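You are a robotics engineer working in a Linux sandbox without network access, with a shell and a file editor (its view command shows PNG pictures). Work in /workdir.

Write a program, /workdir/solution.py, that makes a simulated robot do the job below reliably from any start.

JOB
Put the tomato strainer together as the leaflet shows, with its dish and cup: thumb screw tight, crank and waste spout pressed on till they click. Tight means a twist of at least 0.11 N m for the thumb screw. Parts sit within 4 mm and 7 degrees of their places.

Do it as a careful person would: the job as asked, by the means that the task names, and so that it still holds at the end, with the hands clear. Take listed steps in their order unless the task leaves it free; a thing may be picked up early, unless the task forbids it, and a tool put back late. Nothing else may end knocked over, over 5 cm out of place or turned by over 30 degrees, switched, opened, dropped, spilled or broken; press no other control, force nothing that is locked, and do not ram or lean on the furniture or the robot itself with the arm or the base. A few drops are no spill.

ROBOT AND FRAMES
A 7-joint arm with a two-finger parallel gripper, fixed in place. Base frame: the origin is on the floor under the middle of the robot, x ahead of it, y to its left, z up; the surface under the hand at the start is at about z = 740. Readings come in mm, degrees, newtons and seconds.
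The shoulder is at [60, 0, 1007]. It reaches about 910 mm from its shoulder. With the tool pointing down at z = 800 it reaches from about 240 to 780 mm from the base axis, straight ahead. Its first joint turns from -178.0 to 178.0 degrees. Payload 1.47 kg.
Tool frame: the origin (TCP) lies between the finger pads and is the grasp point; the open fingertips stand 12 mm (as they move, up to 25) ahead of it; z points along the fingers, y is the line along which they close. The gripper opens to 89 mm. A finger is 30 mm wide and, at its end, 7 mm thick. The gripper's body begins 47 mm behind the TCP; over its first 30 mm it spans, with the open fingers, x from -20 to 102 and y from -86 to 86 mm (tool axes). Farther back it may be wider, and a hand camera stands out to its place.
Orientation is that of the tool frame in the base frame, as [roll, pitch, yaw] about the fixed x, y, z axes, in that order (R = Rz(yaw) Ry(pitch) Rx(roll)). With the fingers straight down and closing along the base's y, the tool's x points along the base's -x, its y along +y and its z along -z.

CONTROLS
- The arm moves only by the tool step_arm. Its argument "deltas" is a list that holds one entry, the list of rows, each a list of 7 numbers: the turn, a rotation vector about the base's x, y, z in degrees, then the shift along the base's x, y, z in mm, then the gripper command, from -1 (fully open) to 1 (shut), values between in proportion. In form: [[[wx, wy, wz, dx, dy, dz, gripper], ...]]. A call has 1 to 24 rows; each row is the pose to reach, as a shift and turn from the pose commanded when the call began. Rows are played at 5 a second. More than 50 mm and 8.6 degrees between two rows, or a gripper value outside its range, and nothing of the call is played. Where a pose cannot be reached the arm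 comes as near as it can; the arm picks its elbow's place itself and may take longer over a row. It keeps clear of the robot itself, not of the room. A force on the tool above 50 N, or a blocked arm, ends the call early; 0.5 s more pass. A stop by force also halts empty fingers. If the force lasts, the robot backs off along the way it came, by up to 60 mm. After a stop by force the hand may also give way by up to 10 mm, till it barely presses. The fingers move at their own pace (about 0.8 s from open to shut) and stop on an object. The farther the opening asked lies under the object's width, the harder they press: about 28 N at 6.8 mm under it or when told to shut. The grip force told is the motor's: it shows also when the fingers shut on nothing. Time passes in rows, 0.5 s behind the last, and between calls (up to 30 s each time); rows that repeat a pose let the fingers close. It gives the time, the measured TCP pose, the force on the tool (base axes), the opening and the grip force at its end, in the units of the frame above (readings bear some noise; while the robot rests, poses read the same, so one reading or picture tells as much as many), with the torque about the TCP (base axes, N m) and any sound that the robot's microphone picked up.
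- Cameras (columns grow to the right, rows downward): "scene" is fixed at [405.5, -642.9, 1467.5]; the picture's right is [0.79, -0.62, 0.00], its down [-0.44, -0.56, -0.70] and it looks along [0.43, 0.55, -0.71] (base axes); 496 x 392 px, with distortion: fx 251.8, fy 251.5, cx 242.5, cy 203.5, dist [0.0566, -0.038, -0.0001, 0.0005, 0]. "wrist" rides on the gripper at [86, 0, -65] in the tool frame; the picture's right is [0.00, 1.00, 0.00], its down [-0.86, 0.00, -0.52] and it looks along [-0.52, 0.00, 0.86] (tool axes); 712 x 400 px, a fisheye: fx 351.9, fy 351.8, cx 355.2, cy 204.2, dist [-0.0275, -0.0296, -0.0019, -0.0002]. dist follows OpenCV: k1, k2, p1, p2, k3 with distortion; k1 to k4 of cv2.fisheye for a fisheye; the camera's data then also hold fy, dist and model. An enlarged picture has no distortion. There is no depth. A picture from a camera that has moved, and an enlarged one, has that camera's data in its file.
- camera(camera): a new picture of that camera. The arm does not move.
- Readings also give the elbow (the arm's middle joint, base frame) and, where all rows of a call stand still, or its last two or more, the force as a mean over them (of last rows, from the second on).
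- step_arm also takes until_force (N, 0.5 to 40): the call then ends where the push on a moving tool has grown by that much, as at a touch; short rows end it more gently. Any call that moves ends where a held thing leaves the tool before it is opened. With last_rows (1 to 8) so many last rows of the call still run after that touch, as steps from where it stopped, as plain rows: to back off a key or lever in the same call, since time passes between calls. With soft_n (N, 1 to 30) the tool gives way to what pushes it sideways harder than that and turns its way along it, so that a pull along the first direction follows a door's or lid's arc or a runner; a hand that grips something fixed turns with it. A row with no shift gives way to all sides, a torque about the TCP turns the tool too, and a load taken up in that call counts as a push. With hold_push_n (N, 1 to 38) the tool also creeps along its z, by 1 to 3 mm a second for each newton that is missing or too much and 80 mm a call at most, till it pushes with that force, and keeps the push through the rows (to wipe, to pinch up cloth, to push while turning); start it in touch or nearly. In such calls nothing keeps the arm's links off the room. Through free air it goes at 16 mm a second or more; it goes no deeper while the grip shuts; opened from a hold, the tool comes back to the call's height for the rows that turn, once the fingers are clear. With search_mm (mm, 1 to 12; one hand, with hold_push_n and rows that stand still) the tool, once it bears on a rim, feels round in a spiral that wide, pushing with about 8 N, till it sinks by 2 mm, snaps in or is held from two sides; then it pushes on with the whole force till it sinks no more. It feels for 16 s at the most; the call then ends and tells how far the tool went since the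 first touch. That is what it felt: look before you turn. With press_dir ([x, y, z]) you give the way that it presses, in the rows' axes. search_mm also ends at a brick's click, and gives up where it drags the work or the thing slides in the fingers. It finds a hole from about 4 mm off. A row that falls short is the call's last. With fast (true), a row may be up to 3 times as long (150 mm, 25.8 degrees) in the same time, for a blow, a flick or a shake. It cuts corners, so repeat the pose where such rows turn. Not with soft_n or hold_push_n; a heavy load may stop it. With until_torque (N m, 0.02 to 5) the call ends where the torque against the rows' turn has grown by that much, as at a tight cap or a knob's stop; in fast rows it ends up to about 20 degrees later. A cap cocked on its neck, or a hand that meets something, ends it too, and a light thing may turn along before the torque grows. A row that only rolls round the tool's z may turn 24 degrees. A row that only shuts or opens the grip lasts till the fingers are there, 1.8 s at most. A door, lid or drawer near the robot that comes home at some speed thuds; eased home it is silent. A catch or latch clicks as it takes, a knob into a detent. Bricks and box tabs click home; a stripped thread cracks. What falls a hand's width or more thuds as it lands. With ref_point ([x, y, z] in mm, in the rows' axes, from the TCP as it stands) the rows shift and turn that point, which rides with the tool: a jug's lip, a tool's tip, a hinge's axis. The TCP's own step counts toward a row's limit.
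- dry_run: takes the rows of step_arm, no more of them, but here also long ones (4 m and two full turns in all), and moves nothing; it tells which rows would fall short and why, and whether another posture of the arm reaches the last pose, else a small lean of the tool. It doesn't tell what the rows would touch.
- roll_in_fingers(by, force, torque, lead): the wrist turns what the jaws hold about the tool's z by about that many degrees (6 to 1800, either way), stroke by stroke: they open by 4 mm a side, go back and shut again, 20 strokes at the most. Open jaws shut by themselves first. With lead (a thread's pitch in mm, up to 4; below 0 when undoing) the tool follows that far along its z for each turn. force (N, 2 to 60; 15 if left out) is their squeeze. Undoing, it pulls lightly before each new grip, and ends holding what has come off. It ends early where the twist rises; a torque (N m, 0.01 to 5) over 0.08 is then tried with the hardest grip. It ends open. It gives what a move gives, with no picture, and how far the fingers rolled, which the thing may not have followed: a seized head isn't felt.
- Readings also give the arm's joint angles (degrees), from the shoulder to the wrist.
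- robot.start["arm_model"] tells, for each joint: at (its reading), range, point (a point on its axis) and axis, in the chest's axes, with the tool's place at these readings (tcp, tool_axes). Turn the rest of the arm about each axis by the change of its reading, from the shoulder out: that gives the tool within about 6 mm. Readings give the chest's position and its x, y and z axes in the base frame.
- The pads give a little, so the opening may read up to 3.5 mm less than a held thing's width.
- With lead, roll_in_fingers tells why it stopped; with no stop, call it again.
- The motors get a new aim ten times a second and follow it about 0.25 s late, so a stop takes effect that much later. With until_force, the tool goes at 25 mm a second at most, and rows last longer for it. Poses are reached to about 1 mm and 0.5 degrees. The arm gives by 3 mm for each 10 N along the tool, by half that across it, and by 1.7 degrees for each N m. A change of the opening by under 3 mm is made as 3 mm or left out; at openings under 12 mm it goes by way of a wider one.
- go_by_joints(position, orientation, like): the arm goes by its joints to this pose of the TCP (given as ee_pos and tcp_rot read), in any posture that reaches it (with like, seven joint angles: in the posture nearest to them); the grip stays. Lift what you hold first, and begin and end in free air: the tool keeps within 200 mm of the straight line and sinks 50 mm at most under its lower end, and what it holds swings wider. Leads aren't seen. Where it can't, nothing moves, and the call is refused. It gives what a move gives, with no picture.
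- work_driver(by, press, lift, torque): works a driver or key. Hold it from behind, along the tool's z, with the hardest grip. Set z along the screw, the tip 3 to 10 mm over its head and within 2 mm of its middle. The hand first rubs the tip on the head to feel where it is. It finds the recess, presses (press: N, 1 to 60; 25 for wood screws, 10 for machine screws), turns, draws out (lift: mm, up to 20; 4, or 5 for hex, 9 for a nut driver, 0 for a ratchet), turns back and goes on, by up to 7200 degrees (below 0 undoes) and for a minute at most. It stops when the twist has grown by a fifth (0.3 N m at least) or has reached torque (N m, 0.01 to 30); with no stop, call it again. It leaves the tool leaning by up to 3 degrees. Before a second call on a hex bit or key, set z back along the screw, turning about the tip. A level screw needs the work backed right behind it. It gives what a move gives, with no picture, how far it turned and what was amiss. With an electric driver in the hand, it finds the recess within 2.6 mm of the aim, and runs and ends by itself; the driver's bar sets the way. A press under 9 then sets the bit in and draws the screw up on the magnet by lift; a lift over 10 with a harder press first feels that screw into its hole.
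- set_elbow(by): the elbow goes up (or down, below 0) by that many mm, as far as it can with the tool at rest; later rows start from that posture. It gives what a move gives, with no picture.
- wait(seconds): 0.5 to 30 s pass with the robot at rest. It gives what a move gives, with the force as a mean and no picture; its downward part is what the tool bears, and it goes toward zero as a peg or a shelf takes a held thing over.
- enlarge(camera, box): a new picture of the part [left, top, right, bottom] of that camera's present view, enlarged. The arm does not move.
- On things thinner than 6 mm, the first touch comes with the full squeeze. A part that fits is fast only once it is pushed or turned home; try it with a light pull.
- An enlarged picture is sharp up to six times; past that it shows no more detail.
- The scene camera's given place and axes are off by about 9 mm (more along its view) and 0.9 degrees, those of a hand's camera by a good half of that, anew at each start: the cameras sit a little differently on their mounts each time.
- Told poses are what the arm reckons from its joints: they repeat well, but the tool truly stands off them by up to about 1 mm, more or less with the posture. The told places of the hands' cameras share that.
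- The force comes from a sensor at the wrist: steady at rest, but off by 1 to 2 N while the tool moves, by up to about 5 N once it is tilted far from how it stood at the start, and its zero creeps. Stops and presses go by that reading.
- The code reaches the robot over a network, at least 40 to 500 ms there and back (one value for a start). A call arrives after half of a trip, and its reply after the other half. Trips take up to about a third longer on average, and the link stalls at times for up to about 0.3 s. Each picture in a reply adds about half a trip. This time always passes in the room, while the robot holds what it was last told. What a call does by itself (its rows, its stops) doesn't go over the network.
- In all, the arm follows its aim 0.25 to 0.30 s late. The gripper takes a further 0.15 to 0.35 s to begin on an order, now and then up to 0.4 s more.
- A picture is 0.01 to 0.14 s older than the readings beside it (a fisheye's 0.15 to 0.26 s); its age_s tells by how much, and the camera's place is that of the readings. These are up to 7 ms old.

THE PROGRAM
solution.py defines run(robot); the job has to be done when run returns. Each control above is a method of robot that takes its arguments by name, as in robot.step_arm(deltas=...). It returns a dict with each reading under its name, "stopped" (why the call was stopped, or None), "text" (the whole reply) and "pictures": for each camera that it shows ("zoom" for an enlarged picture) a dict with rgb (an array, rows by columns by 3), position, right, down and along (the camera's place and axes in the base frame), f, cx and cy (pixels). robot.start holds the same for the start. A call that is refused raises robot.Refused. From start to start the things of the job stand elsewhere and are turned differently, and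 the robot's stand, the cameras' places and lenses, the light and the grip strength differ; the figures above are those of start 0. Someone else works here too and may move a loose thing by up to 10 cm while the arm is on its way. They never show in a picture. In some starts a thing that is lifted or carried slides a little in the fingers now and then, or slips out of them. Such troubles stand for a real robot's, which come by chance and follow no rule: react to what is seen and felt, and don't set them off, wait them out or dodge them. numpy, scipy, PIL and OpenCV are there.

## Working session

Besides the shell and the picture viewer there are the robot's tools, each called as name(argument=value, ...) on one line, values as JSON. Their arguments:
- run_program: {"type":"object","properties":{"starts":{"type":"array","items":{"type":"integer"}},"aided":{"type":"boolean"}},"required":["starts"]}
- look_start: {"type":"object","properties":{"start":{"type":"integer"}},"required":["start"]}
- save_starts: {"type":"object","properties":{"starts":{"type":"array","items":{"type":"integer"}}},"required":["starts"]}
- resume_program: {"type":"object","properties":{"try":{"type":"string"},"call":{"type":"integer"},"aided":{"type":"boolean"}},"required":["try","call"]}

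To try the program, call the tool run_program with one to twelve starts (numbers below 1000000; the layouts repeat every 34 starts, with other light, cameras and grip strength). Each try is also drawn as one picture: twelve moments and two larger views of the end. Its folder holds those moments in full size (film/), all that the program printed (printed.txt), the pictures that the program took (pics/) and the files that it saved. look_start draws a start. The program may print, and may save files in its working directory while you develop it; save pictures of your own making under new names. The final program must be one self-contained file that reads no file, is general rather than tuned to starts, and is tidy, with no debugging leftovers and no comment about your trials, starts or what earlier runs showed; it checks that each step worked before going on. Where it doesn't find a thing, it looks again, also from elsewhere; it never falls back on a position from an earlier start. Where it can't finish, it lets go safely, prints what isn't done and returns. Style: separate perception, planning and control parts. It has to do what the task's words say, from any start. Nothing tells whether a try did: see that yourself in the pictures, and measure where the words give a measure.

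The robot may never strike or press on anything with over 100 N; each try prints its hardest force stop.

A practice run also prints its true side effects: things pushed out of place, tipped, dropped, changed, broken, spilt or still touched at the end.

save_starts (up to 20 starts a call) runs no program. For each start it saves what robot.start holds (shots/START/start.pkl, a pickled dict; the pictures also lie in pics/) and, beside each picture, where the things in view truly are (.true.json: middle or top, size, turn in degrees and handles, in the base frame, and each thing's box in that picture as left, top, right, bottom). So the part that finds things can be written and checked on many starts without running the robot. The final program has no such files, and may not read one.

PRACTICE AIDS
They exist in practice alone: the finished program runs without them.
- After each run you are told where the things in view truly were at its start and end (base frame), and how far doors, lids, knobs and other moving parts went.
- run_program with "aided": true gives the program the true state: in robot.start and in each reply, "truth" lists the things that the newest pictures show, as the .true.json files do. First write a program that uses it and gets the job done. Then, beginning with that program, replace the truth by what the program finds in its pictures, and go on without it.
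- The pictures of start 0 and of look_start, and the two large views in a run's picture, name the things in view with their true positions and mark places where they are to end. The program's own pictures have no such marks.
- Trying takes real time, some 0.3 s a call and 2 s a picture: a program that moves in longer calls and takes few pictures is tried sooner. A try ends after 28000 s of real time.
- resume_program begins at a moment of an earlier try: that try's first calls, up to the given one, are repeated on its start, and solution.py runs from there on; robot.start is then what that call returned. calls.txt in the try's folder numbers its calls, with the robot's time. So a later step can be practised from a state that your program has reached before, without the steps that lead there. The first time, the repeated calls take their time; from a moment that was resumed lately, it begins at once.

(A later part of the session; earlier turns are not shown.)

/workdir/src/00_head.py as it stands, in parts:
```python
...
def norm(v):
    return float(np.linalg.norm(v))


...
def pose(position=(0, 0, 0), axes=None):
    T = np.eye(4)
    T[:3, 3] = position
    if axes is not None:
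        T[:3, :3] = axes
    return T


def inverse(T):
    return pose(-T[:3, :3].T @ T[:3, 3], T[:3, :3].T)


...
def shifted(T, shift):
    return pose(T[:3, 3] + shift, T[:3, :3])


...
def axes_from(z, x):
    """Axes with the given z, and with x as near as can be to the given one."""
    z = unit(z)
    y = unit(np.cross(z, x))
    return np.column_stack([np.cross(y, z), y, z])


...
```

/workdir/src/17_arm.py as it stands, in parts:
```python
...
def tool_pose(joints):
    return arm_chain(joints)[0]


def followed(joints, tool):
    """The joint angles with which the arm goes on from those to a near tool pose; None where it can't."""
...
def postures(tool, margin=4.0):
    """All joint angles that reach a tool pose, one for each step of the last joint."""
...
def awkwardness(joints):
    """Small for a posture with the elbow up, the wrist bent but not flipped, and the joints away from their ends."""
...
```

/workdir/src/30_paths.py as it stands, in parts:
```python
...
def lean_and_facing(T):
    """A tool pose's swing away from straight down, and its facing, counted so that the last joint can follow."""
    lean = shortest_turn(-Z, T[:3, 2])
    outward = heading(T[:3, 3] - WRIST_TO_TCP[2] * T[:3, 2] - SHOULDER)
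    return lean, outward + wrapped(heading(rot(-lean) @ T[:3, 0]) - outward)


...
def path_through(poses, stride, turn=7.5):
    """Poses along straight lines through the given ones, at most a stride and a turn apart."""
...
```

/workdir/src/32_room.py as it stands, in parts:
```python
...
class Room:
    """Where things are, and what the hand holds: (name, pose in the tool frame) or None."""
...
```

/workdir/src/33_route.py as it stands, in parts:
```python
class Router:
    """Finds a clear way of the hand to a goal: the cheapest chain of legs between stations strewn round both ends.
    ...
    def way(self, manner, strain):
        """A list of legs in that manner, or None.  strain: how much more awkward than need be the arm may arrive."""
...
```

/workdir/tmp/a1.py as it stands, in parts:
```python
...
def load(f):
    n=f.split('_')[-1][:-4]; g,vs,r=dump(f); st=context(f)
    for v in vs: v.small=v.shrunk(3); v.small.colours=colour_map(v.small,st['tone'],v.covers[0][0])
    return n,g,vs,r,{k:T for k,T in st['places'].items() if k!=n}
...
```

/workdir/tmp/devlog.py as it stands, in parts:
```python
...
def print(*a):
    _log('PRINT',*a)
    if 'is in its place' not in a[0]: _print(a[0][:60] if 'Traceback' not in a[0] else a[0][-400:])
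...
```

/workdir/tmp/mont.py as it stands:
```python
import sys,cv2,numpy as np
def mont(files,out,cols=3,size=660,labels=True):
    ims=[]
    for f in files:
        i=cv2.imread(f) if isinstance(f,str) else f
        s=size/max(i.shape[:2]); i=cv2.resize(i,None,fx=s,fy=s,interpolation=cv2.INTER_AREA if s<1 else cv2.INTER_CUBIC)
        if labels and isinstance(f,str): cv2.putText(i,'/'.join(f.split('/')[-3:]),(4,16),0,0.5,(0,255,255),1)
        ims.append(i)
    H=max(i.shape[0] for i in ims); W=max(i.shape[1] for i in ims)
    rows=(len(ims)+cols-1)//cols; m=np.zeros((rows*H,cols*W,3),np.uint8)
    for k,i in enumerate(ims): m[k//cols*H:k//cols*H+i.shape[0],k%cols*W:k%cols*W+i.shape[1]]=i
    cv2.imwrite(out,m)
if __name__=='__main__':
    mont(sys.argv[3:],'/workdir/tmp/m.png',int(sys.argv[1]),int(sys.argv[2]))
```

View /workdir/runs/062_start254/film.png

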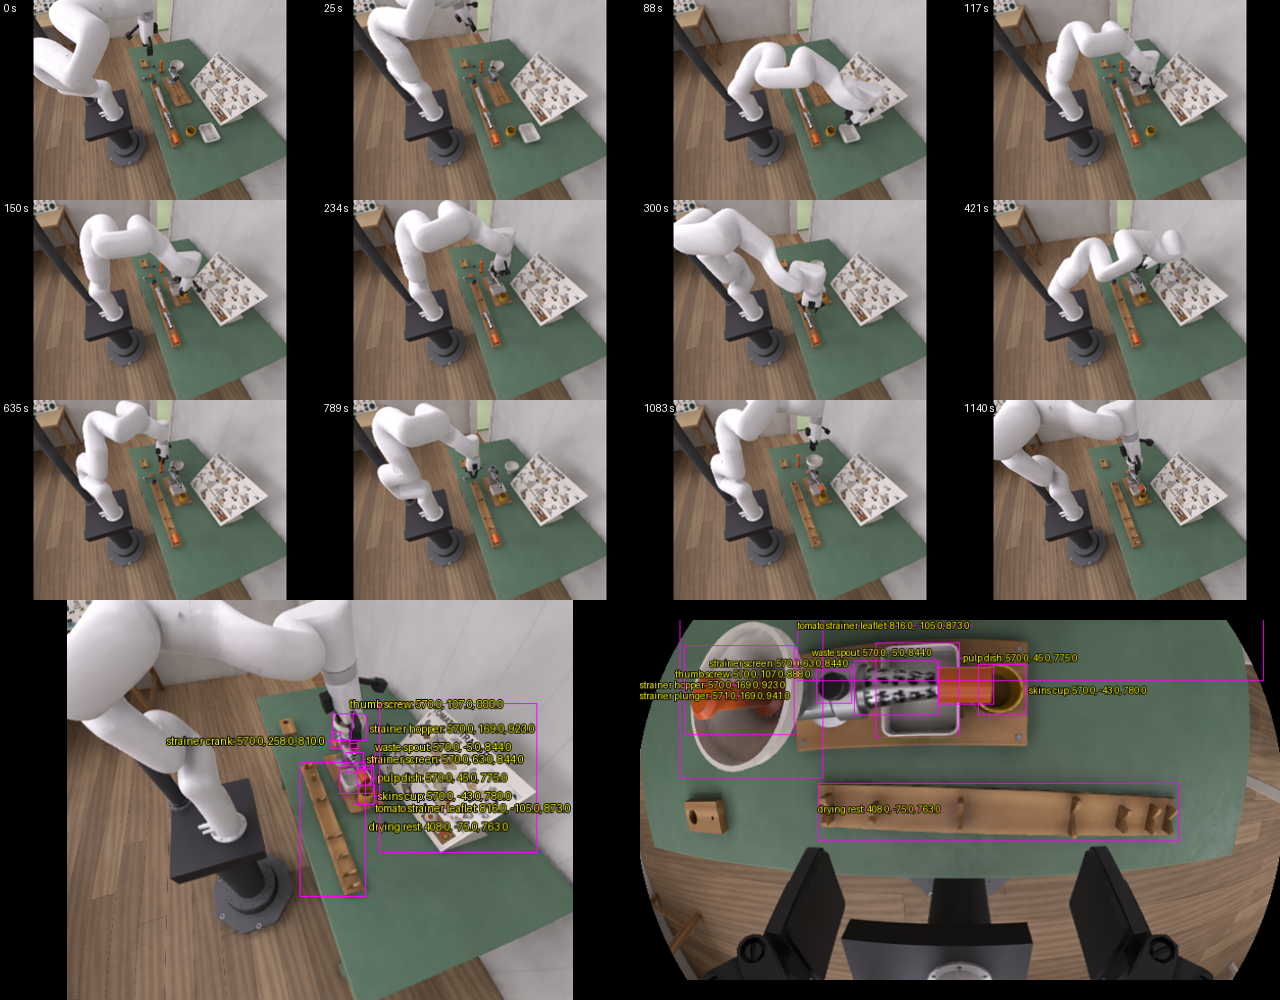

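```bash
cd /workdir/tmp; cat > c256f.py <<'E'
from dev import *
f=sorted(glob.glob('/workdir/runs/062_start256/s*_spout.state'))[-1]; d=pickle.load(open(f,'rb'))
room=Room(); room.places=d['places']; room.table=d['table']
def tool_of(n):
    j=json.load(open(f'/workdir/runs/062_start256/pics/{n}_zoom.json')); return pose(j['position'],axes_from(np.array(j['along'],float),np.array(j['right'],float)))@inverse(d['told'])
V=tool_of(595); b=np.array([3,-10,9,138,-5,32,16.]); G=tool_pose(b); G=shifted(G,np.array([524,89,943])-G[:3,3])
P=postures(V); P=P[np.argsort(awkwardness(P))][:40]; print(P[:8].round(), awkwardness(P[:8]))
stop=np.array([30,8,6,137,71,-22,-23.])
for j in [P[0],P[1],P[3],followed(np.array([79,13,-28,138,99,-53,-36.]),shifted(V,Z*35))]:
  j=followed(j,V)
  for seed in range(3):
    legs=Router(room,V,j,G,0,np.random.default_rng(seed)).way(Router.swing,45)
    print(j.round(),[(len(path_through([V,*l[0]],30)),l[0][-1][:3,3].round(),round(norm(lean_and_facing(l[0][-1])[0])),l[1].round(),l[2]) for l in legs])
E
OMP_NUM_THREADS=1 python3 -u c256f.py
```

```text
[[  31.   24.   22.  141.   85.  -66.  -20.]
 [  87.   27.  -35.  141.   95.  -44.  -20.]
 [ 103.   35.  -51.  140.  104.  -34.  -24.]
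 [ 117.  -27.  -77.  152. -103.   74.  136.]
 [ 108.   39.  -57.  139.  109.  -29.  -28.]
 [ 110.   42.  -60.  138.  114.  -26.  -32.]
 [ -63.   27.  103.  152. -103.   74.  136.]
 [  -1.   38.   55.  140.   76.  -85.  -24.]] [28.35 39.85 58.15 64.81 65.93 71.06 72.71 72.78]
[ 31.  24.  22. 141.  85. -66. -20.] [(3, array([474., 133., 953.]), 60, array([ 29.,  13.,  24., 139.,  94., -63., -35.]), False), (7, array([580., 217., 983.]), 52, array([ 16.,   2.,  17., 139.,  44., -16.,  -9.]), True), (8, array([524.,  89., 943.]), 20, array([  3., -10.,   9., 139.,  -5.,  31.,  16.]), True)]
[ 31.  24.  22. 141.  85. -66. -20.] [(3, array([531., 111., 931.]), 50, array([ 21.,  14.,  21., 130.,  96., -49., -53.]), False), (8, array([606., 188., 987.]), 50, array([ 12.,   2.,  15., 135.,  45.,  -9., -18.]), True), (8, array([524.,  89., 943.]), 20, array([  3., -10.,   9., 139.,  -5.,  31.,  16.]), True)]
[ 31.  24.  22. 141.  85. -66. -20.] [(3, array([499., 113., 949.]), 60, array([ 27.,  14.,  22., 138.,  89., -60., -34.]), False), (7, array([587., 201., 977.]), 50, array([ 14.,   1.,  15., 139.,  39., -11.,  -8.]), True), (8, array([524.,  89., 943.]), 20, array([  3., -10.,   9., 139.,  -5.,  31.,  16.]), True)]
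[ 87.  27. -35. 141.  95. -44. -20.] [(4, array([489., 133., 987.]), 60, array([ 86.,  11., -37., 133., 104., -52., -47.]), False), (7, array([591., 205., 993.]), 51, array([ 43.,   0., -14., 136.,  48., -10., -15.]), True), (8, array([524.,  89., 943.]), 20, array([  3., -10.,   9., 139.,  -5.,  31.,  16.]), True)]
[ 87.  27. -35. 141.  95. -44. -20.] [(3, array([531., 111., 931.]), 50, array([ 75.,  17., -37., 129., 107., -36., -58.]), False), (8, array([524.,  89., 943.]), 20, array([  3., -10.,   9., 139.,  -5.,  31.,  16.]), True)]
[ 87.  27. -35. 141.  95. -44. -20.] [(4, array([541.,  91., 930.]), 44, array([ 58.,  22., -27., 112., 131., -43., -95.]), False), (8, array([ 649.,  139., 1005.]), 51, array([ 29.,   5.,  -8., 126.,  60.,  -5., -37.]), True), (8, array([524.,  89., 943.]), 20, array([  3., -10.,   9., 139.,  -5.,  31.,  16.]), True)]
[ 117.  -27.  -77.  152. -103.   74.  136.] [(8, array([524.,  89., 943.]), 20, array([  3., -10.,   9., 139.,  -5.,  31.,  16.]), True)]
[ 117.  -27.  -77.  152. -103.   74.  136.] [(8, array([524.,  89., 943.]), 20, array([  3., -10.,   9., 139.,  -5.,  31.,  16.]), True)]
[ 117.  -27.  -77.  152. -103.   74.  136.] [(8, array([524.,  89., 943.]), 20, array([  3., -10.,   9., 139.,  -5.,  31.,  16.]), True)]
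[ 79.  25. -27. 141.  93. -48. -19.] [(3, array([534., 133., 953.]), 60, array([ 73.,  20., -30., 128.,  99., -46., -42.]), False), (8, array([524.,  89., 943.]), 20, array([  3., -10.,   9., 139.,  -5.,  31.,  16.]), True)]
[ 79.  25. -27. 141.  93. -48. -19.] [(3, array([531., 111., 931.]), 50, array([ 69.,  15., -30., 129., 105., -38., -57.]), False), (8, array([524.,  89., 943.]), 20, array([  3., -10.,   9., 139.,  -5.,  31.,  16.]), True)]
[ 79.  25. -27. 141.  93. -48. -19.] [(4, array([541.,  91., 930.]), 44, array([ 54.,  21., -22., 112., 129., -44., -93.]), False), (8, array([ 649.,  143., 1009.]), 52, array([ 27.,   5.,  -6., 126.,  59.,  -5., -36.]), True), (8, array([524.,  89., 943.]), 20, array([  3., -10.,   9., 139.,  -5.,  31.,  16.]), True)]
```

```bash
cd /workdir/tmp; cat sim.py
```

```text
# kinematic dry run of the whole job: python3 sim.py mode seeds...   (mode: plain | moved | dropped)
from dev import *
import builtins
MOUNT0=pose((86.3,0,-64.6),axes_from((-.5166,0,.8562),Y))
START=pickle.load(open('/workdir/shots/0/start.pkl','rb'))
def layouts():
    L={}
    for f in sorted(f for f in glob.glob('/workdir/runs/*/d*_survey.pkl') if f[14:17]>='022')[::-1]:
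        s=int(f.split('_start')[1].split('/')[0])%34; c=f'/workdir/tmp/lay2_{s}.pkl'
        if not os.path.exists(c):
            vs,P,_=pickle.load(open(f,'rb')); st=sorted(glob.glob(os.path.dirname(f)+'/s*_dish.state'))
            if not st: continue
            d=pickle.load(open(st[0],'rb')); pickle.dump((d['places'],d['table']),open(c,'wb'))
        L[s]=pickle.load(open(c,'rb'))
    return L
class FakeRobot:
    start=START
    class Refused(Exception): pass
def desc(T):
    l,f=lean_and_facing(T); return f'{T[:3,3].round()} lean {norm(l):.0f}>{heading(T[:3,2]):.0f} face {f:.0f}'
class SimArm(Arm):
    def __init__(s,robot):
        s.robot=robot; s.opening=FULL_OPENING; s.heard=''; s.q=np.array(START['joint angles'],float); s.T=tool_pose(s.q); s.g=FULL_OPENING; s.width=None; s.notes=[]; s.lines=0
    tool=property(lambda s:s.T); joints=property(lambda s:s.q); gap=property(lambda s:s.g); force=property(lambda s:np.zeros(3))
    is_holding=property(lambda s:s.g>s.opening+1)
    def rest(s,seconds=0): pass
    def follow(s,poses,**o):
        for T in poses:
            q=followed(s.q,T)
            if q is None: s.notes.append('unreachable '+desc(T)); return 'unreachable'
            s.T,s.q=T,q
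        s.g=max(s.opening,s.width or 0)
    def swing(s,T,q): s.T,s.q=T,q
    def roll(s,*a): return 'twist'
import dev; dev.Arm=SimArm
WAY=Router.way
def patch(job,log):
    f,sc,room,arm=job.fitter,job.scout,job.room,job.arm
    sc.inspect=lambda n:None; sc.inspect_load=lambda enough=0:0.9; sc.stand_from_here=lambda near:room.places['stand']
    sc.picture_of=lambda *a:None; sc.eyes.wide=lambda:None; sc.eyes.mount=MOUNT0
    def measure(n,v):
        if n=='crank':
            room.places[n]=f.home(n)@pose(axes=rot(Z*4))
        return True
    f.measure=measure
    seen=f.is_seated
    def is_seated(n):
        for lean in (65,20): measure(n,f.look_at_seat(n,lean))
        return f.is_home(n)
    f.is_seated=is_seated
    def push(n,tool,lead): f.clicked.add(n); return not arm.move(tool)
    f.push_home=push; f.droop=lambda:2.0
    i0=sc.inspect_from
    def insp(tool,n):
        h=room.hidden_share(n,tool); i0(tool,n)
        if h>0.3: log.append(f'hidden {n} {h:.2f} -> {room.hidden_share(n,arm.tool):.2f}')
    sc.inspect_from=insp
    la=f.lay_aside
    def lay(): log.append(f'lay {room.load[0]}'); la()
    f.lay_aside=lay
    g0=f.planner.grasp
    def grasp(n,place,home,near=None,regrip=True,**k):
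        r=g0(n,place,home,near,regrip,**k)
        if k: log.append(f'tight {n} {r[1] is not None}')
        if regrip and r[1]: arm.width=r[1][0].width; job.last=r
        return r
    f.planner.grasp=grasp
    lg=f.let_go
    def let_go():
        n=room.load[0]; lg(); arm.width=None; low=apply(room.places[n],SHAPES[n].points)[:,2].min()
        if low<TABLE: room.places[n]=shifted(room.places[n],Z*(TABLE-low))
    f.let_go=let_go
    def search(n,last,likely): raise SystemExit(f'LOST {n}')
    sc.search=search
    job.stats={}
    def way(s,manner,strain):
        t=time.time(); r=WAY(s,manner,strain); start,goal=s.stations[:2]; job.rt+=time.time()-t
        if r is None:
            job.stats['no'+manner.__name__]=job.stats.get('no'+manner.__name__,0)+1
            if strain==np.inf:
                log.append(f'NO ROUTE {manner.__name__} {desc(start)} -> {desc(goal)} {s.least.round()} load {room.load and room.load[0]}')
                pickle.dump((room.places,room.load,room.table,start,s.joints,goal,s.opening,0),open('/workdir/tmp/noroute.pkl','wb'))
        elif os.environ.get('V') and room.load:
            builtins.print('  ',room.load[0],manner.__name__,f'{time.time()-t:.1f}s',' > '.join(f"{apply(T@room.load[1],SHAPES[room.load[0]].centre).round()[:2]} h{s.height(T):.0f}" for T in [start]+[l[0][-1] for l in r]))
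        if r and room.load and os.environ.get('EXPO'):
            P=path_through([start]+[T for l in r for T in l[0]],30); n,held=room.load
            h=np.array([apply(T@held,SHAPES[n].points)[:,2].min()-TABLE for T in P]); sev=np.clip((h-45)/70,0,1)
            builtins.print('EXPO',n,len(P),round(sev.sum(),2),round(sev[:8].sum(),2),round(time.time()-t,2))
        return r
    Router.way=way; job.rt=0
    def survey():
        sc.overlook((600,0)); sc.overlook(apply(room.places['stand'],sc.FAR_SIDE),560,55)
        for spot in apply(room.places['stand'],sc.SURVEY): sc.overlook(spot)
        stand=room.places['stand']; ahead=heading(stand[:3,1])
        for target,distance,facing,lean in CAL: sc.face(apply(stand,target),distance,ahead+facing,lean)
    sc.survey=survey
CAL=(((-10,0,110),260,90,10),((20,0,120),230,0,0),((90,0,30),400,0,31),((30,0,120),260,0,55),((50,0,110),250,-90,0))
def disturb(room,name,rng,anyhow,far=100):
    T0=room.places.pop(name); c0=apply(T0,SHAPES[name].centre)
    for _ in range(500):
        ways=attitudes(name)[name in CRADLED:]
        way=ways[rng.integers(len(ways) if name!='dish' else 1)] if anyhow else ways[0]
        T=turned(way,Z*rng.uniform(0,360),(0,0,0)) if anyhow else T0; c=c0+bearing(rng.uniform(0,360))*rng.uniform(30,far)
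        T=shifted(T,(c-apply(T,SHAPES[name].centre))*(1,1,0)); pts=apply(T,part_skin(name))
        if room.gap(pts,('table',))>(1 if anyhow else 10) and min(room.from_table_edge(p) for p in pts[::15])>20: room.places[name]=T; return True
    room.places[name]=T0; return False
LOOSE=('block','hopper','dish','cup','crank','plunger','screw')
def synth(room,L,rng):
    stand=room.places['stand'][:3,3]
    for n in LOOSE: room.places.pop(n,None)
    for n in LOOSE:
        for _ in range(3000):
            P=L[rng.choice(sorted(L))][0]
            if n not in P: continue
            c=apply(P[n],SHAPES[n].centre)
            if n=='screw' and P[n][0,3]-P['stand'][0,3]>250: continue
            c=c-P['stand'][:3,3]+stand+rng.normal(0,60 if n not in('block','crank') else 25,3)
            T=P[n] if n=='block' else turned(P[n],Z*(rng.normal(0,12) if n=='crank' else rng.uniform(0,360)),(0,0,0))
            T=shifted(T,(c-apply(T,SHAPES[n].centre))*(1,1,0)); pts=apply(T,part_skin(n))
            if 380<norm(c[:2])<(915 if n=='hopper' else 875) and room.gap(pts*(1,1,0)+Z*750,('table',))>(12 if n in('hopper','cup','crank') else 25) and room.gap(pts,('table',))>12 and min(room.from_table_edge(p) for p in pts[::9])>12 and not room.is_over('leaflet',c,20): room.places[n]=T; break
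        else: raise SystemExit('no place for '+n)
def play(L,mode,seed,only=None):

    keys=sorted(L); s=keys[seed%len(keys)]; rng=np.random.default_rng(seed); log=[]
    job=Job(FakeRobot()); room=job.room; room.places={k:v.copy() for k,v in L[s][0].items()}; room.table=L[s][1]; patch(job,log)
    dev.print=lambda m:log.append(m) if 'is in its place' not in m else None
    if mode=='synth' or os.environ.get('SYNTH'): synth(room,L,rng)
    pickle.dump((room.places,room.table),open(f'/tmp/lay_{mode}{seed}.pkl','wb'))
    if mode!='plain':
        p0=job.persist; did=set()
        def persist(action,n,**k):
            if n not in did and action.__name__ =='fit' and (mode!='moved' or n not in CRADLED) and (only is None or n in only):
                did.add(n); mode=='synth' or disturb(room,n,rng,mode=='dropped' or n in CRADLED); T=room.places[n]; job.now=f'{n} at {room.centre(n).round()} z {T[:3,2].round(2)}'
                k0=len(log); keep=(dict(room.places),room.table,job.arm.T,job.arm.q)
                try: ok=p0(action,n,**k)
                except SystemExit as e: log.append(str(e)); ok=False
                if not ok:
                    pickle.dump(keep,open(f'/tmp/fail_{mode}{seed}_{n}.pkl','wb'))
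                    log[k0:]=['FAIL '+job.now+': '+' | '.join(dict.fromkeys(log[k0:]))[:330]]
                    room.load=None; job.arm.width=None; room.places[n]=job.fitter.home(n); job.arm.T=pose((450,0,1100),tool_axes(0)); job.arm.q=best_posture(job.arm.T)
                else: log[k0:]=[f'({n} x{len(log)-k0})'] if len(log)>k0 else []
                return True
            return p0(action,n,**k)
        job.persist=persist
    t=time.time()
    try: job.work(); job.withdraw()
    except (Mishap,SystemExit) as e: log.append(f'STOP {e}')
    builtins.print(f'seed {seed} layout {s} done {len(job.done)} {time.time()-t:.0f}s route {job.rt:.0f}s {job.stats}',*[m for m in log if m[0]=='('],flush=True)
    for m in dict.fromkeys(log+job.arm.notes):
        if m[0]!='(': builtins.print('    ',m,flush=True)
if __name__=='__main__':
    L=layouts(); only=os.environ.get('ONLY'); 
    for seed in sys.argv[2:]: play(L,sys.argv[1],int(seed),only and only.split(','))
```

```bash
cd /workdir; ls; wc -l src/*.py; cat build.sh; diff -r src src_bak37 && echo same
```

```text
__pycache__
build.sh
pics
runs
shots
solution.py
src
src_bak25
src_bak26
src_bak27
src_bak28
src_bak29
src_bak30
src_bak31
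src_bak32
src_bak33
src_bak34
src_bak35
src_bak36
src_bak37
src_old1
start0
tmp
   116 src/00_head.py
   215 src/10_shapes.py
    90 src/15_parts.py
   144 src/17_arm.py
   129 src/18_steps.py
   192 src/20_view.py
   305 src/25_find.py
    61 src/30_paths.py
   101 src/32_room.py
   117 src/33_route.py
   235 src/35_plan.py
    89 src/40_arm.py
    54 src/45_eyes.py
   227 src/50_hand.py
   465 src/60_job.py
  2540 total
#!/bin/bash
# usage: build.sh [extra files appended]
cd /workdir; cat src/*.py "$@" > solution.py; python3 -m py_compile solution.py
same
```

```bash
cd /workdir; cat src/32_room.py src/33_route.py
```

```text
# =============================================================================
# Planning: keeping clear of things
# =============================================================================

OBSTACLES = {**SHAPES,
             'rest': Shape(Block('wood', (-277.5, -32, 0), (277.5, 32, 10)),
                           Block('wood', (-277.5, -26, 0), (277.5, 26, 45))),
             'block': Shape(SHAPES['block'].solids[0]),
             'leaflet': Shape(*(Block('pale', (-210, -30 * (side < 0), 0), (210, 30 * (side > 0), 282),
                                      pose((0, -96.5 * side, 0), rot(X * -20 * side))) for side in (-1, 1)))}

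# What has to be free about the stand: where the crank swings, and where auger and screen come in.
WORK_SPACE = Shape(rod('pale', (88, -158), (88, -65), place=BARREL),
                   rod('pale', (45, MOUTH_X), (45, 400), place=BARREL))


@lru_cache(None)
def part_skin(name):
    return SHAPES[name].skin(9)


class Room:
    """Where things are, and what the hand holds: (name, pose in the tool frame) or None."""
    FAR, MARGIN, FOREARM_RADIUS = 40.0, 25.0, 65.0

    def __init__(self):
        self.places = {}
        self.load = None
        self.table = None

    @contextmanager
    def supposing(self, changes):
        """The room as it would be with some things at other places, or at none."""
        places = self.places
        self.places = {name: T for name, T in {**places, **changes}.items() if T is not None}
        try:
            yield
        finally:
            self.places = places

    def centre(self, name):
        return apply(self.places[name], SHAPES[name].centre)

    def is_over(self, name, point, margin=0.0):
        """Whether the point lies over a thing's outline."""
        if name not in self.places:
            return False
        local, points = apply(inverse(self.places[name]), point)[:2], SHAPES[name].points[:, :2]
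        return bool(np.all((local > points.min(0) - margin) & (local < points.max(0) + margin)))

    def may_lie_at(self, point):
        return not self.is_over('leaflet', point) and (self.table is None or self.from_table_edge(point) > -30)

    def from_table_edge(self, point):
        return cv2.pointPolygonTest(self.table, (float(point[0]), float(point[1])), True)

    def from_work_space(self, points):
        return WORK_SPACE.distance(self.places['stand'], points).min()

    def is_in_the_way(self, name):
        return name in self.places and self.from_work_space(apply(self.places[name], part_skin(name))) < 0

    def hidden_share(self, name, tool):
        """How much of a part the things round it hide from the hand's camera."""
        points = apply(self.places[name], part_skin(name)[::len(part_skin(name)) // 40 + 1])
        hidden = np.zeros(len(points), bool)
        for other, T in self.places.items():
            if other != name and norm(self.centre(other) - self.centre(name)) < SHAPES[other].radius + 200:
                hidden |= SHAPES[other].hides(T, points, apply(tool, EYE))
        return hidden.mean()

    def gap(self, points, ignore=(), nearest=FAR):
        """How near the points come to the table or a thing."""
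        if 'table' not in ignore:
            nearest = min(nearest, points[:, 2].min() - TABLE)
        for name, T in self.places.items():
            shape = OBSTACLES[name]
            if name in ignore:
                continue
            local = apply(inverse(T), points)
            near = np.all((local > shape.points.min(0) - nearest) & (local < shape.points.max(0) + nearest), axis=1)
            if near.any():
                nearest = min(nearest, shape.distance(T, points[near]).min())
        return nearest

    def hand_points(self, tool, opening, loaded=True):
        points = hand_skin(round(opening))
        if self.load and loaded:
            points = np.vstack([points, apply(self.load[1], part_skin(self.load[0]))])
        return apply(tool, points)

    def clearance(self, tool, opening, joints=None, ignore=(), loaded=True):
        """How near the arm, the hand and its load come to anything; minus infinity out of reach."""
        joints = best_posture(tool) if joints is None else joints
        if joints is None:
            return -np.inf
        elbow, wrist = elbow_and_wrist(joints)
        forearm = self.gap(np.linspace(elbow[0], wrist[0], 8), set(ignore) - {'table'}, self.FAR + self.FOREARM_RADIUS)
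        return min(self.gap(self.hand_points(tool, opening, loaded), ignore), forearm - self.FOREARM_RADIUS)


class Router:
    """Finds a clear way of the hand to a goal: the cheapest chain of legs between stations strewn round both ends.

    A leg is (the poses to go through, the joint angles at the last, whether the joints lead).  It is
    a line, a curve such as evenly turning joints would draw, or a swing of the joints themselves.
    """
    STOP_COST, HEADROOM = 150.0, 150.0

    def __init__(self, room, start, joints, goal, opening, chance):
        self.room, self.opening, self.joints = room, opening, joints
        self.stations = [start, goal, *self.strewn(start, goal, chance)]
        self.spots = np.array([coordinates(T) for T in self.stations])
        gaps = np.array([room.clearance(start, opening, joints), room.clearance(goal, opening)])
        self.least = np.minimum(gaps - 1, 0.7 * gaps)
        self.posture = lru_cache(None)(self.posture)

    def height(self, tool):
        return self.room.hand_points(tool, self.opening)[:, 2].min() - TABLE

    def strewn(self, start, goal, chance):
        """Poses over both ends, along the way that the joints would take, before the goal, and at random."""
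        steps = [0 * Z] + [60 * bearing(turn) for turn in range(0, 360, 90)]
        for end, lift, step in product((start, goal), (30, 65, 110, 160, 230), steps):
            yield shifted(end, Z * lift + step)
        for joints, lift in product(np.linspace(self.joints, best_posture(goal), 6)[1:-1], (0, 70, 150)):
            yield shifted(tool_pose(joints), Z * lift)
        a, b = coordinates(start), coordinates(goal)
        for far, turn in product((110, 160, 210), range(-60, 61, 30)) if self.room.load else ():
            T = shifted(goal, far * bearing(heading(a - b) + turn))
            yield from (T, shifted(T, Z * (Room.MARGIN + 3 - self.height(T))))
        for count in range(130):
            position = a[:3] + chance.uniform(-0.1, 1.1) * (b - a)[:3] + chance.normal(0, 100, 3)
            turn = a[3:] + np.clip(chance.uniform(-0.3, 1.3), 0, 1) * (b - a)[3:]
            lean = turn[:2] + chance.normal(0, 22, 2) * (count % 4 == 0)
            T = pose(position, rot((*lean, 0)) @ tool_axes(turn[2]))
            height = Room.MARGIN + 3 + 300 * chance.uniform() ** (2 if self.room.load else 1)
            yield shifted(T, Z * (height - self.height(T)))

    def hazard(self, tool):
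        """The empty hand does well to pass over all loose parts; a load, to stay low and well over the table."""
        if not self.room.load:
            return 1 + 3 * np.clip((self.HEADROOM - self.height(tool)) / 60, 0, 1)
        name, held = self.room.load
        points = apply(tool @ held, SHAPES[name].points)
        fall = max(points[:, 2].min() - TABLE, 0)
        return 1 + fall / 100 + 6 * fall / max(self.room.from_table_edge(points.mean(0)) + 10, 5)

    def is_clear(self, tool, joints):
        """Whether a pose keeps the margin, which narrows to the ends."""
        far = np.linalg.norm((self.spots[:2] - coordinates(tool)) * AS_LENGTH, axis=1)
        margin = min(Room.MARGIN, *(self.least + 0.12 * np.maximum(far - 25, 0)))
        return joints is not None and tool[2, 2] < 0.5 and self.room.clearance(tool, self.opening, joints) >= margin

    def posture(self, station):
        joints = best_posture(self.stations[station])
        return joints if self.is_clear(self.stations[station], joints) else None

    def tracked(self, joints, poses):
        """The leg through the poses, as a list; None if it isn't clear or the arm can't follow it."""
        steps = []
        for T in path_through([tool_pose(joints), *poses], 20, 6):
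            joints = followed(joints, T)
            if joints is None:
                return None
            steps.append((T, joints))
        return [(poses, joints, False)] if all(self.is_clear(*step) for step in coarse_first(steps)) else None

    def line(self, joints, station):
        return self.tracked(joints, [self.stations[station]])

    def curve(self, joints, station):
        poses = [tool_pose(angles) for angles in evenly(joints, self.posture(station))[1:-1:2]]
        return self.tracked(joints, poses + [self.stations[station]])

    def swing(self, joints, station):
        """Legs that are each as direct as the robot wants them; None if the way isn't clear."""
        steps = [(tool_pose(angles), angles) for angles in evenly(joints, self.posture(station))]
        ends = [steps[i] for i in breaks_in(np.array([T[:3, 3] for T, _ in steps]))]
        if any(is_cramped(angles) for _, angles in ends):  # the robot might pick another posture, and so another way
            return self.curve(joints, station)
        if not all(self.is_clear(*step) for step in coarse_first(steps[1:-1])):
            return None
        return [([T], angles, True) for T, angles in ends]

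    def way(self, manner, strain):
        """A list of legs in that manner, or None.  strain: how much more awkward than need be the arm may arrive."""
        hazards = np.array([self.hazard(T) for T in self.stations])
        steps = np.abs(self.spots[:, None] - self.spots) * AS_LENGTH
        lengths = np.linalg.norm(steps, axis=2)
        if self.room.load:  # it goes level and rises late, rather than aslant
            lengths = np.linalg.norm(np.delete(steps, 2, axis=2), axis=2) + 0.5 * steps[..., 2]
        costs = lengths * (hazards[:, None] + hazards) / 2 + self.STOP_COST
        limit = awkwardness(best_posture(self.stations[1])) + strain

        @lru_cache(None)
        def legs(chain):
            """The legs along a chain of stations; its first link that fails is struck off."""
            before = legs(chain[:-1]) if len(chain) > 2 else []
            if before is None:
                return None
            a, b = chain[-2:]
            is_step = min(a, b) < 2 and is_near(self.stations[a], self.stations[b], 240, 30)
            more = (Router.line if is_step else manner)(self, before[-1][1] if before else self.joints, b)
            if more is None or (b == 1 and awkwardness(more[-1][1]) > limit):
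                costs[a, b] = np.inf
                return None
            return before + more

        for _ in range(700):
            chain = cheapest_chain(costs)
            blocked = [station for station in chain[1:] if self.posture(station) is None]
            costs[:, blocked] = np.inf
            if not chain or (not blocked and legs(chain)):
                return legs(chain) if chain else None
        return None
```

```bash
cd /workdir; cat src/50_hand.py
```

```text
# =============================================================================
# Control: getting about, and finding things
# =============================================================================

class Mishap(Exception):
    """Something went wrong that another try may put right."""


class Missing(Mishap):
    """A part isn't where it was thought to be; last is that pose."""

    def __init__(self, what, last):
        super().__init__(what)
        self.last = last


class Slipped(Missing):
    """A part has left the fingers."""


class Lost(Mishap):
    """A part is nowhere to be seen."""


class Hemmed(Mishap):
    """The hand can't get at a point as long as a loose part, other, lies where it does."""

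    def __init__(self, other, point):
        super().__init__(f'the {other} is in the way')
        self.other, self.point = other, point


class Scout:
    """Takes the hand about the table, and keeps the room's places true."""
    # Spots to look at, in the stand's frame: those that show the whole table, and more for a search.
    FAR_SIDE, SURVEY = (350, 160, 0), ((480, -20, 0), (240, -60, 0), (10, 40, 0), (-250, -20, 0))
    FARTHER = ((90, -190, 0), (-110, 140, 0), (-400, -140, 0), (550, -190, 0), (280, 120, 0), (-340, 100, 0),
               (670, 20, 0))
    # Views of the stand: a point of it, the distance, the facing and the lean.
    ROUND_STAND = (((-10, 0, 110), 260, 90, 10), ((20, 0, 120), 230, 0, 0), ((90, 0, 30), 400, 0, 31),
                   ((30, 0, 120), 260, 0, 55), ((50, 0, 110), 250, -90, 0))
    FIXTURES = ('stand', 'leaflet', 'rest', 'block')
    BY_SIZE = ('hopper', 'dish', 'cup', 'auger', 'screen', 'plunger', 'spout', 'crank', 'bushing', 'screw')
    AGREED = 0.47

    def __init__(self, arm, room):
        self.arm, self.room = arm, room
        self.eyes, self.planner = Eyes(arm, room), Planner(room)
        self.chance = np.random.default_rng(0)

    def check_load(self):
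        if self.room.load and not self.arm.is_holding:
            name, held = self.room.load
            self.room.load = None
            raise Slipped(f'the {name} slipped out of the fingers', self.arm.tool @ held)

    def go(self, goal):
        """Goes to a tool pose by a clear way; with a load, if it can, by straight lines."""
        arm, room = self.arm, self.room
        if goal is None or best_posture(goal) is None:
            raise Mishap('no pose of the hand is in reach and clear')
        if not room.load and abs(arm.gap - arm.opening) > 4:
            arm.grip(arm.opening)
        manners = (Router.line, Router.curve, Router.swing)[::1 if room.load else -1]
        for strain, manner in product((45, 60, np.inf), manners):
            legs = Router(room, arm.tool, arm.joints, goal, arm.gap, self.chance).way(manner, strain)
            with suppress(arm.robot.Refused):
                if legs and all(self.go_along(*leg) for leg in legs):
                    return
        raise Mishap('the arm finds no way')

    def go_along(self, poses, joints, by_joints):
        """Goes one leg of a way.  Returns whether the arm has arrived as foreseen."""
        arm, target = self.arm, poses[-1]
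        stopped = arm.swing(target, joints) if by_joints else arm.move(*poses)
        self.check_load()
        if stopped:
            raise Mishap(f'the arm was stopped on its way: {stopped}')
        return is_near(arm.tool, target, 6, 4) and np.abs(arm.joints - joints).max() < 30

    def face(self, target, distance, facing=None, lean=31.0, name=None):
        self.go(self.planner.vantage(self.eyes.mount, target, distance, facing, lean, name))

    def overlook(self, spot, distance=460, lean=31.0):
        ahead = heading(self.room.places['stand'][:3, 1] if 'stand' in self.room.places else spot)
        self.face(np.array([*spot[:2], TABLE]), distance, ahead + wrapped(heading(spot) - ahead) / 3, lean)
        return self.eyes.wide()

    def find_stand(self):
        """The stand's rough place, from a look round."""
        for turn, far in ((0, 600), (-40, 600), (40, 600), (-80, 600), (80, 600), (20, 480), (-20, 480), (0, 720)):
            views = [self.overlook(far * bearing(turn))]
            self.eyes.tone = table_tone(views)
            found = Search('stand', self.eyes.tell_colours(views), {}).candidates(attitudes('stand'))
            if found and found[0][0] > 0.62:
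                return found[0][1]
        raise Mishap('the strainer\'s stand is not to be seen')

    def survey(self):
        """Finds the stand, the parts and the things that are in the way."""
        stand = self.room.places['stand'] = self.find_stand()
        views = [self.overlook(apply(stand, self.FAR_SIDE), 560, lean=55)]
        views += [self.overlook(spot) for spot in apply(stand, self.SURVEY)]
        self.eyes.tone = table_tone(views)
        self.spot_all(self.FIXTURES + ('hopper', 'dish', 'cup', 'plunger'), self.eyes.tell_colours(views))
        self.calibrate()
        for view in views:
            view.camera = view.tool @ self.eyes.mount
        self.room.table = table_outline(views)
        self.spot_all(self.FIXTURES[1:] + self.BY_SIZE, views)

    def spot_all(self, names, views):
        """Notes the rough places of things that lie as they were laid out."""
        for name in names:
            found = Search(name, views, self.room.places).candidates(
                attitudes(name)[:1], lambda point: name in self.FIXTURES or (
                    self.room.is_over('rest', point, 10) if name in CRADLED else self.room.may_lie_at(point)))
            if found and found[0][0] > 0.1:
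                self.room.places[name] = found[0][1]
                if name in CRADLED:
                    self.lay_along_rest(name)

    def lay_along_rest(self, name):
        """A cradled part lies along the drying rest, the way round that it goes in."""
        places = self.room.places
        along = places['rest'][:3, 0]
        along = along * np.sign(along @ (places['stand'] @ SEATS[name].home)[:3, 2])
        places[name] = turned(places[name], Z * (heading(along) - heading(places[name][:3, 2])), self.room.centre(name))

    def calibrate(self):
        """Measures the stand's place, and the camera's seat on the hand, from several sides."""
        places, eyes = self.room.places, self.eyes
        for farther in (0, 30, 60):
            stand, views = places['stand'], []
            for target, distance, facing, lean in self.ROUND_STAND:
                self.face(apply(stand, target), distance + farther, heading(stand[:3, 1]) + facing, lean)
                points = STAND.points if distance > 300 else STAND.points[STAND.points[:, 0] < 100]
                views.append(eyes.close('stand', apply(stand, points)))
            quality, places['stand'], eyes.mount = sight_stand_and_mount(stand, eyes.mount, eyes.tell_colours(views))
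            if quality > self.AGREED + 0.13:
                return
        raise Mishap('the pictures of the stand do not agree')

    def stand_from_here(self, near):
        """The stand's pose as this posture of the arm has it, seen round a point."""
        stand = self.room.places['stand']
        points = apply(stand, part_skin('stand'))
        distances = np.linalg.norm(points - near, axis=1)
        view = self.eyes.close('stand', points[distances < distances.min() + 70])
        T = fit_pose(STAND, stand, [view], (0.8, 0.8, 0.8, 0.03, 0.03, 0.05), pose(near), reaches=(2, 1, 0.6))
        return T if agreement(STAND, T, [view]) > 0.55 else stand

    def sees(self, name):
        return self.eyes.sees(apply(self.room.places[name], SHAPES[name].points))

    def picture_of(self, name, place=None):
        place = self.room.places[name] if place is None else place
        return self.eyes.close(name, apply(place, SHAPES[name].points))

    def inspect(self, name):
        """Measures the place of a loose part that is in view."""
        view = self.picture_of(name)
        quality, T = sight_lying(name, self.room.places[name], [view])
        if quality < self.AGREED + 0.15:
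            rough = Search(name, self.eyes.tell_colours([view]), self.room.places).climb(self.room.places[name])[1]
            quality, T = best_first([(quality, T), sight_lying(name, rough, [view])])[0]
        if quality < self.AGREED:
            raise Missing(f'the {name} is not where it was', self.room.places[name])
        self.room.places[name] = T

    def inspect_from(self, tool, name):
        """Measures a loose part from a tool pose, or from another if it is hidden from there."""
        if self.room.hidden_share(name, tool) > Planner.TOO_HIDDEN:
            self.face(self.room.centre(name), 150 + 1.3 * SHAPES[name].radius, lean=0, name=name)
        else:
            self.go(tool)
        self.inspect(name)

    def inspect_load(self):
        """Measures how the part sits in the fingers.  Returns how well the picture agrees, or 0 if it doesn't."""
        name, held = self.room.load
        view = self.picture_of(name, self.arm.tool @ held)
        self.check_load()
        quality, held = sight_held(name, held, view)
        if quality < self.AGREED:
            return 0.0
        self.room.load = name, held
        return quality

    def search(self, name, last, likely):
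        """Looks for a lost part: at some likely poses, then round the last one, then all over the table."""
        room, near = self.room, apply(last, SHAPES[name].centre)
        self.arm.opening = FULL_OPENING
        self.arm.rest(1.5)
        if likely and self.confirm(name, likely[0], likely):
            return
        spots = apply(room.places['stand'], self.SURVEY + self.FARTHER)
        for spot in [near] + sorted(spots, key=lambda spot: norm(near - spot)):
            with suppress(Mishap):
                search = Search(name, self.eyes.tell_colours([self.overlook(spot, 400)]), room.places)
                tried = []
                for score, T in search.candidates(attitudes(name), room.may_lie_at):
                    centre = apply(T, SHAPES[name].centre)
                    if score > 0.15 and len(tried) < 2 and all(norm(centre - other) > 50 for other in tried):
                        tried.append(centre)
                        if self.confirm(name, T, likely):
                            return
        raise Lost(f'the {name} is not to be seen')

    def confirm(self, name, rough, likely):
        """Looks at a place from three sides, and notes the part's pose if it is there."""
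        shape, views = SHAPES[name], []
        centre = apply(rough, shape.centre)
        with self.room.supposing({name: rough}):
            for side in (-90, 0, 90):
                with suppress(Mishap):
                    self.face(centre, 150 + 1.3 * shape.radius, heading(centre) + side, 0)
                    views.append(self.eyes.close(name, apply(rough, shape.points), margin=30))
        if views:
            search = Search(name, self.eyes.tell_colours([view.shrunk(3) for view in views]), self.room.places)
            quality, T = sight_anyhow(name, search.guesses_round(rough, attitudes(name)) + likely, views)
            least_score = -0.1 if MARKS[name][0] in ('pale', 'black') else 0.3
            if quality > self.AGREED + 0.08 and search.score(T) > least_score:
                self.room.places[name] = T
        return name in self.room.places
```

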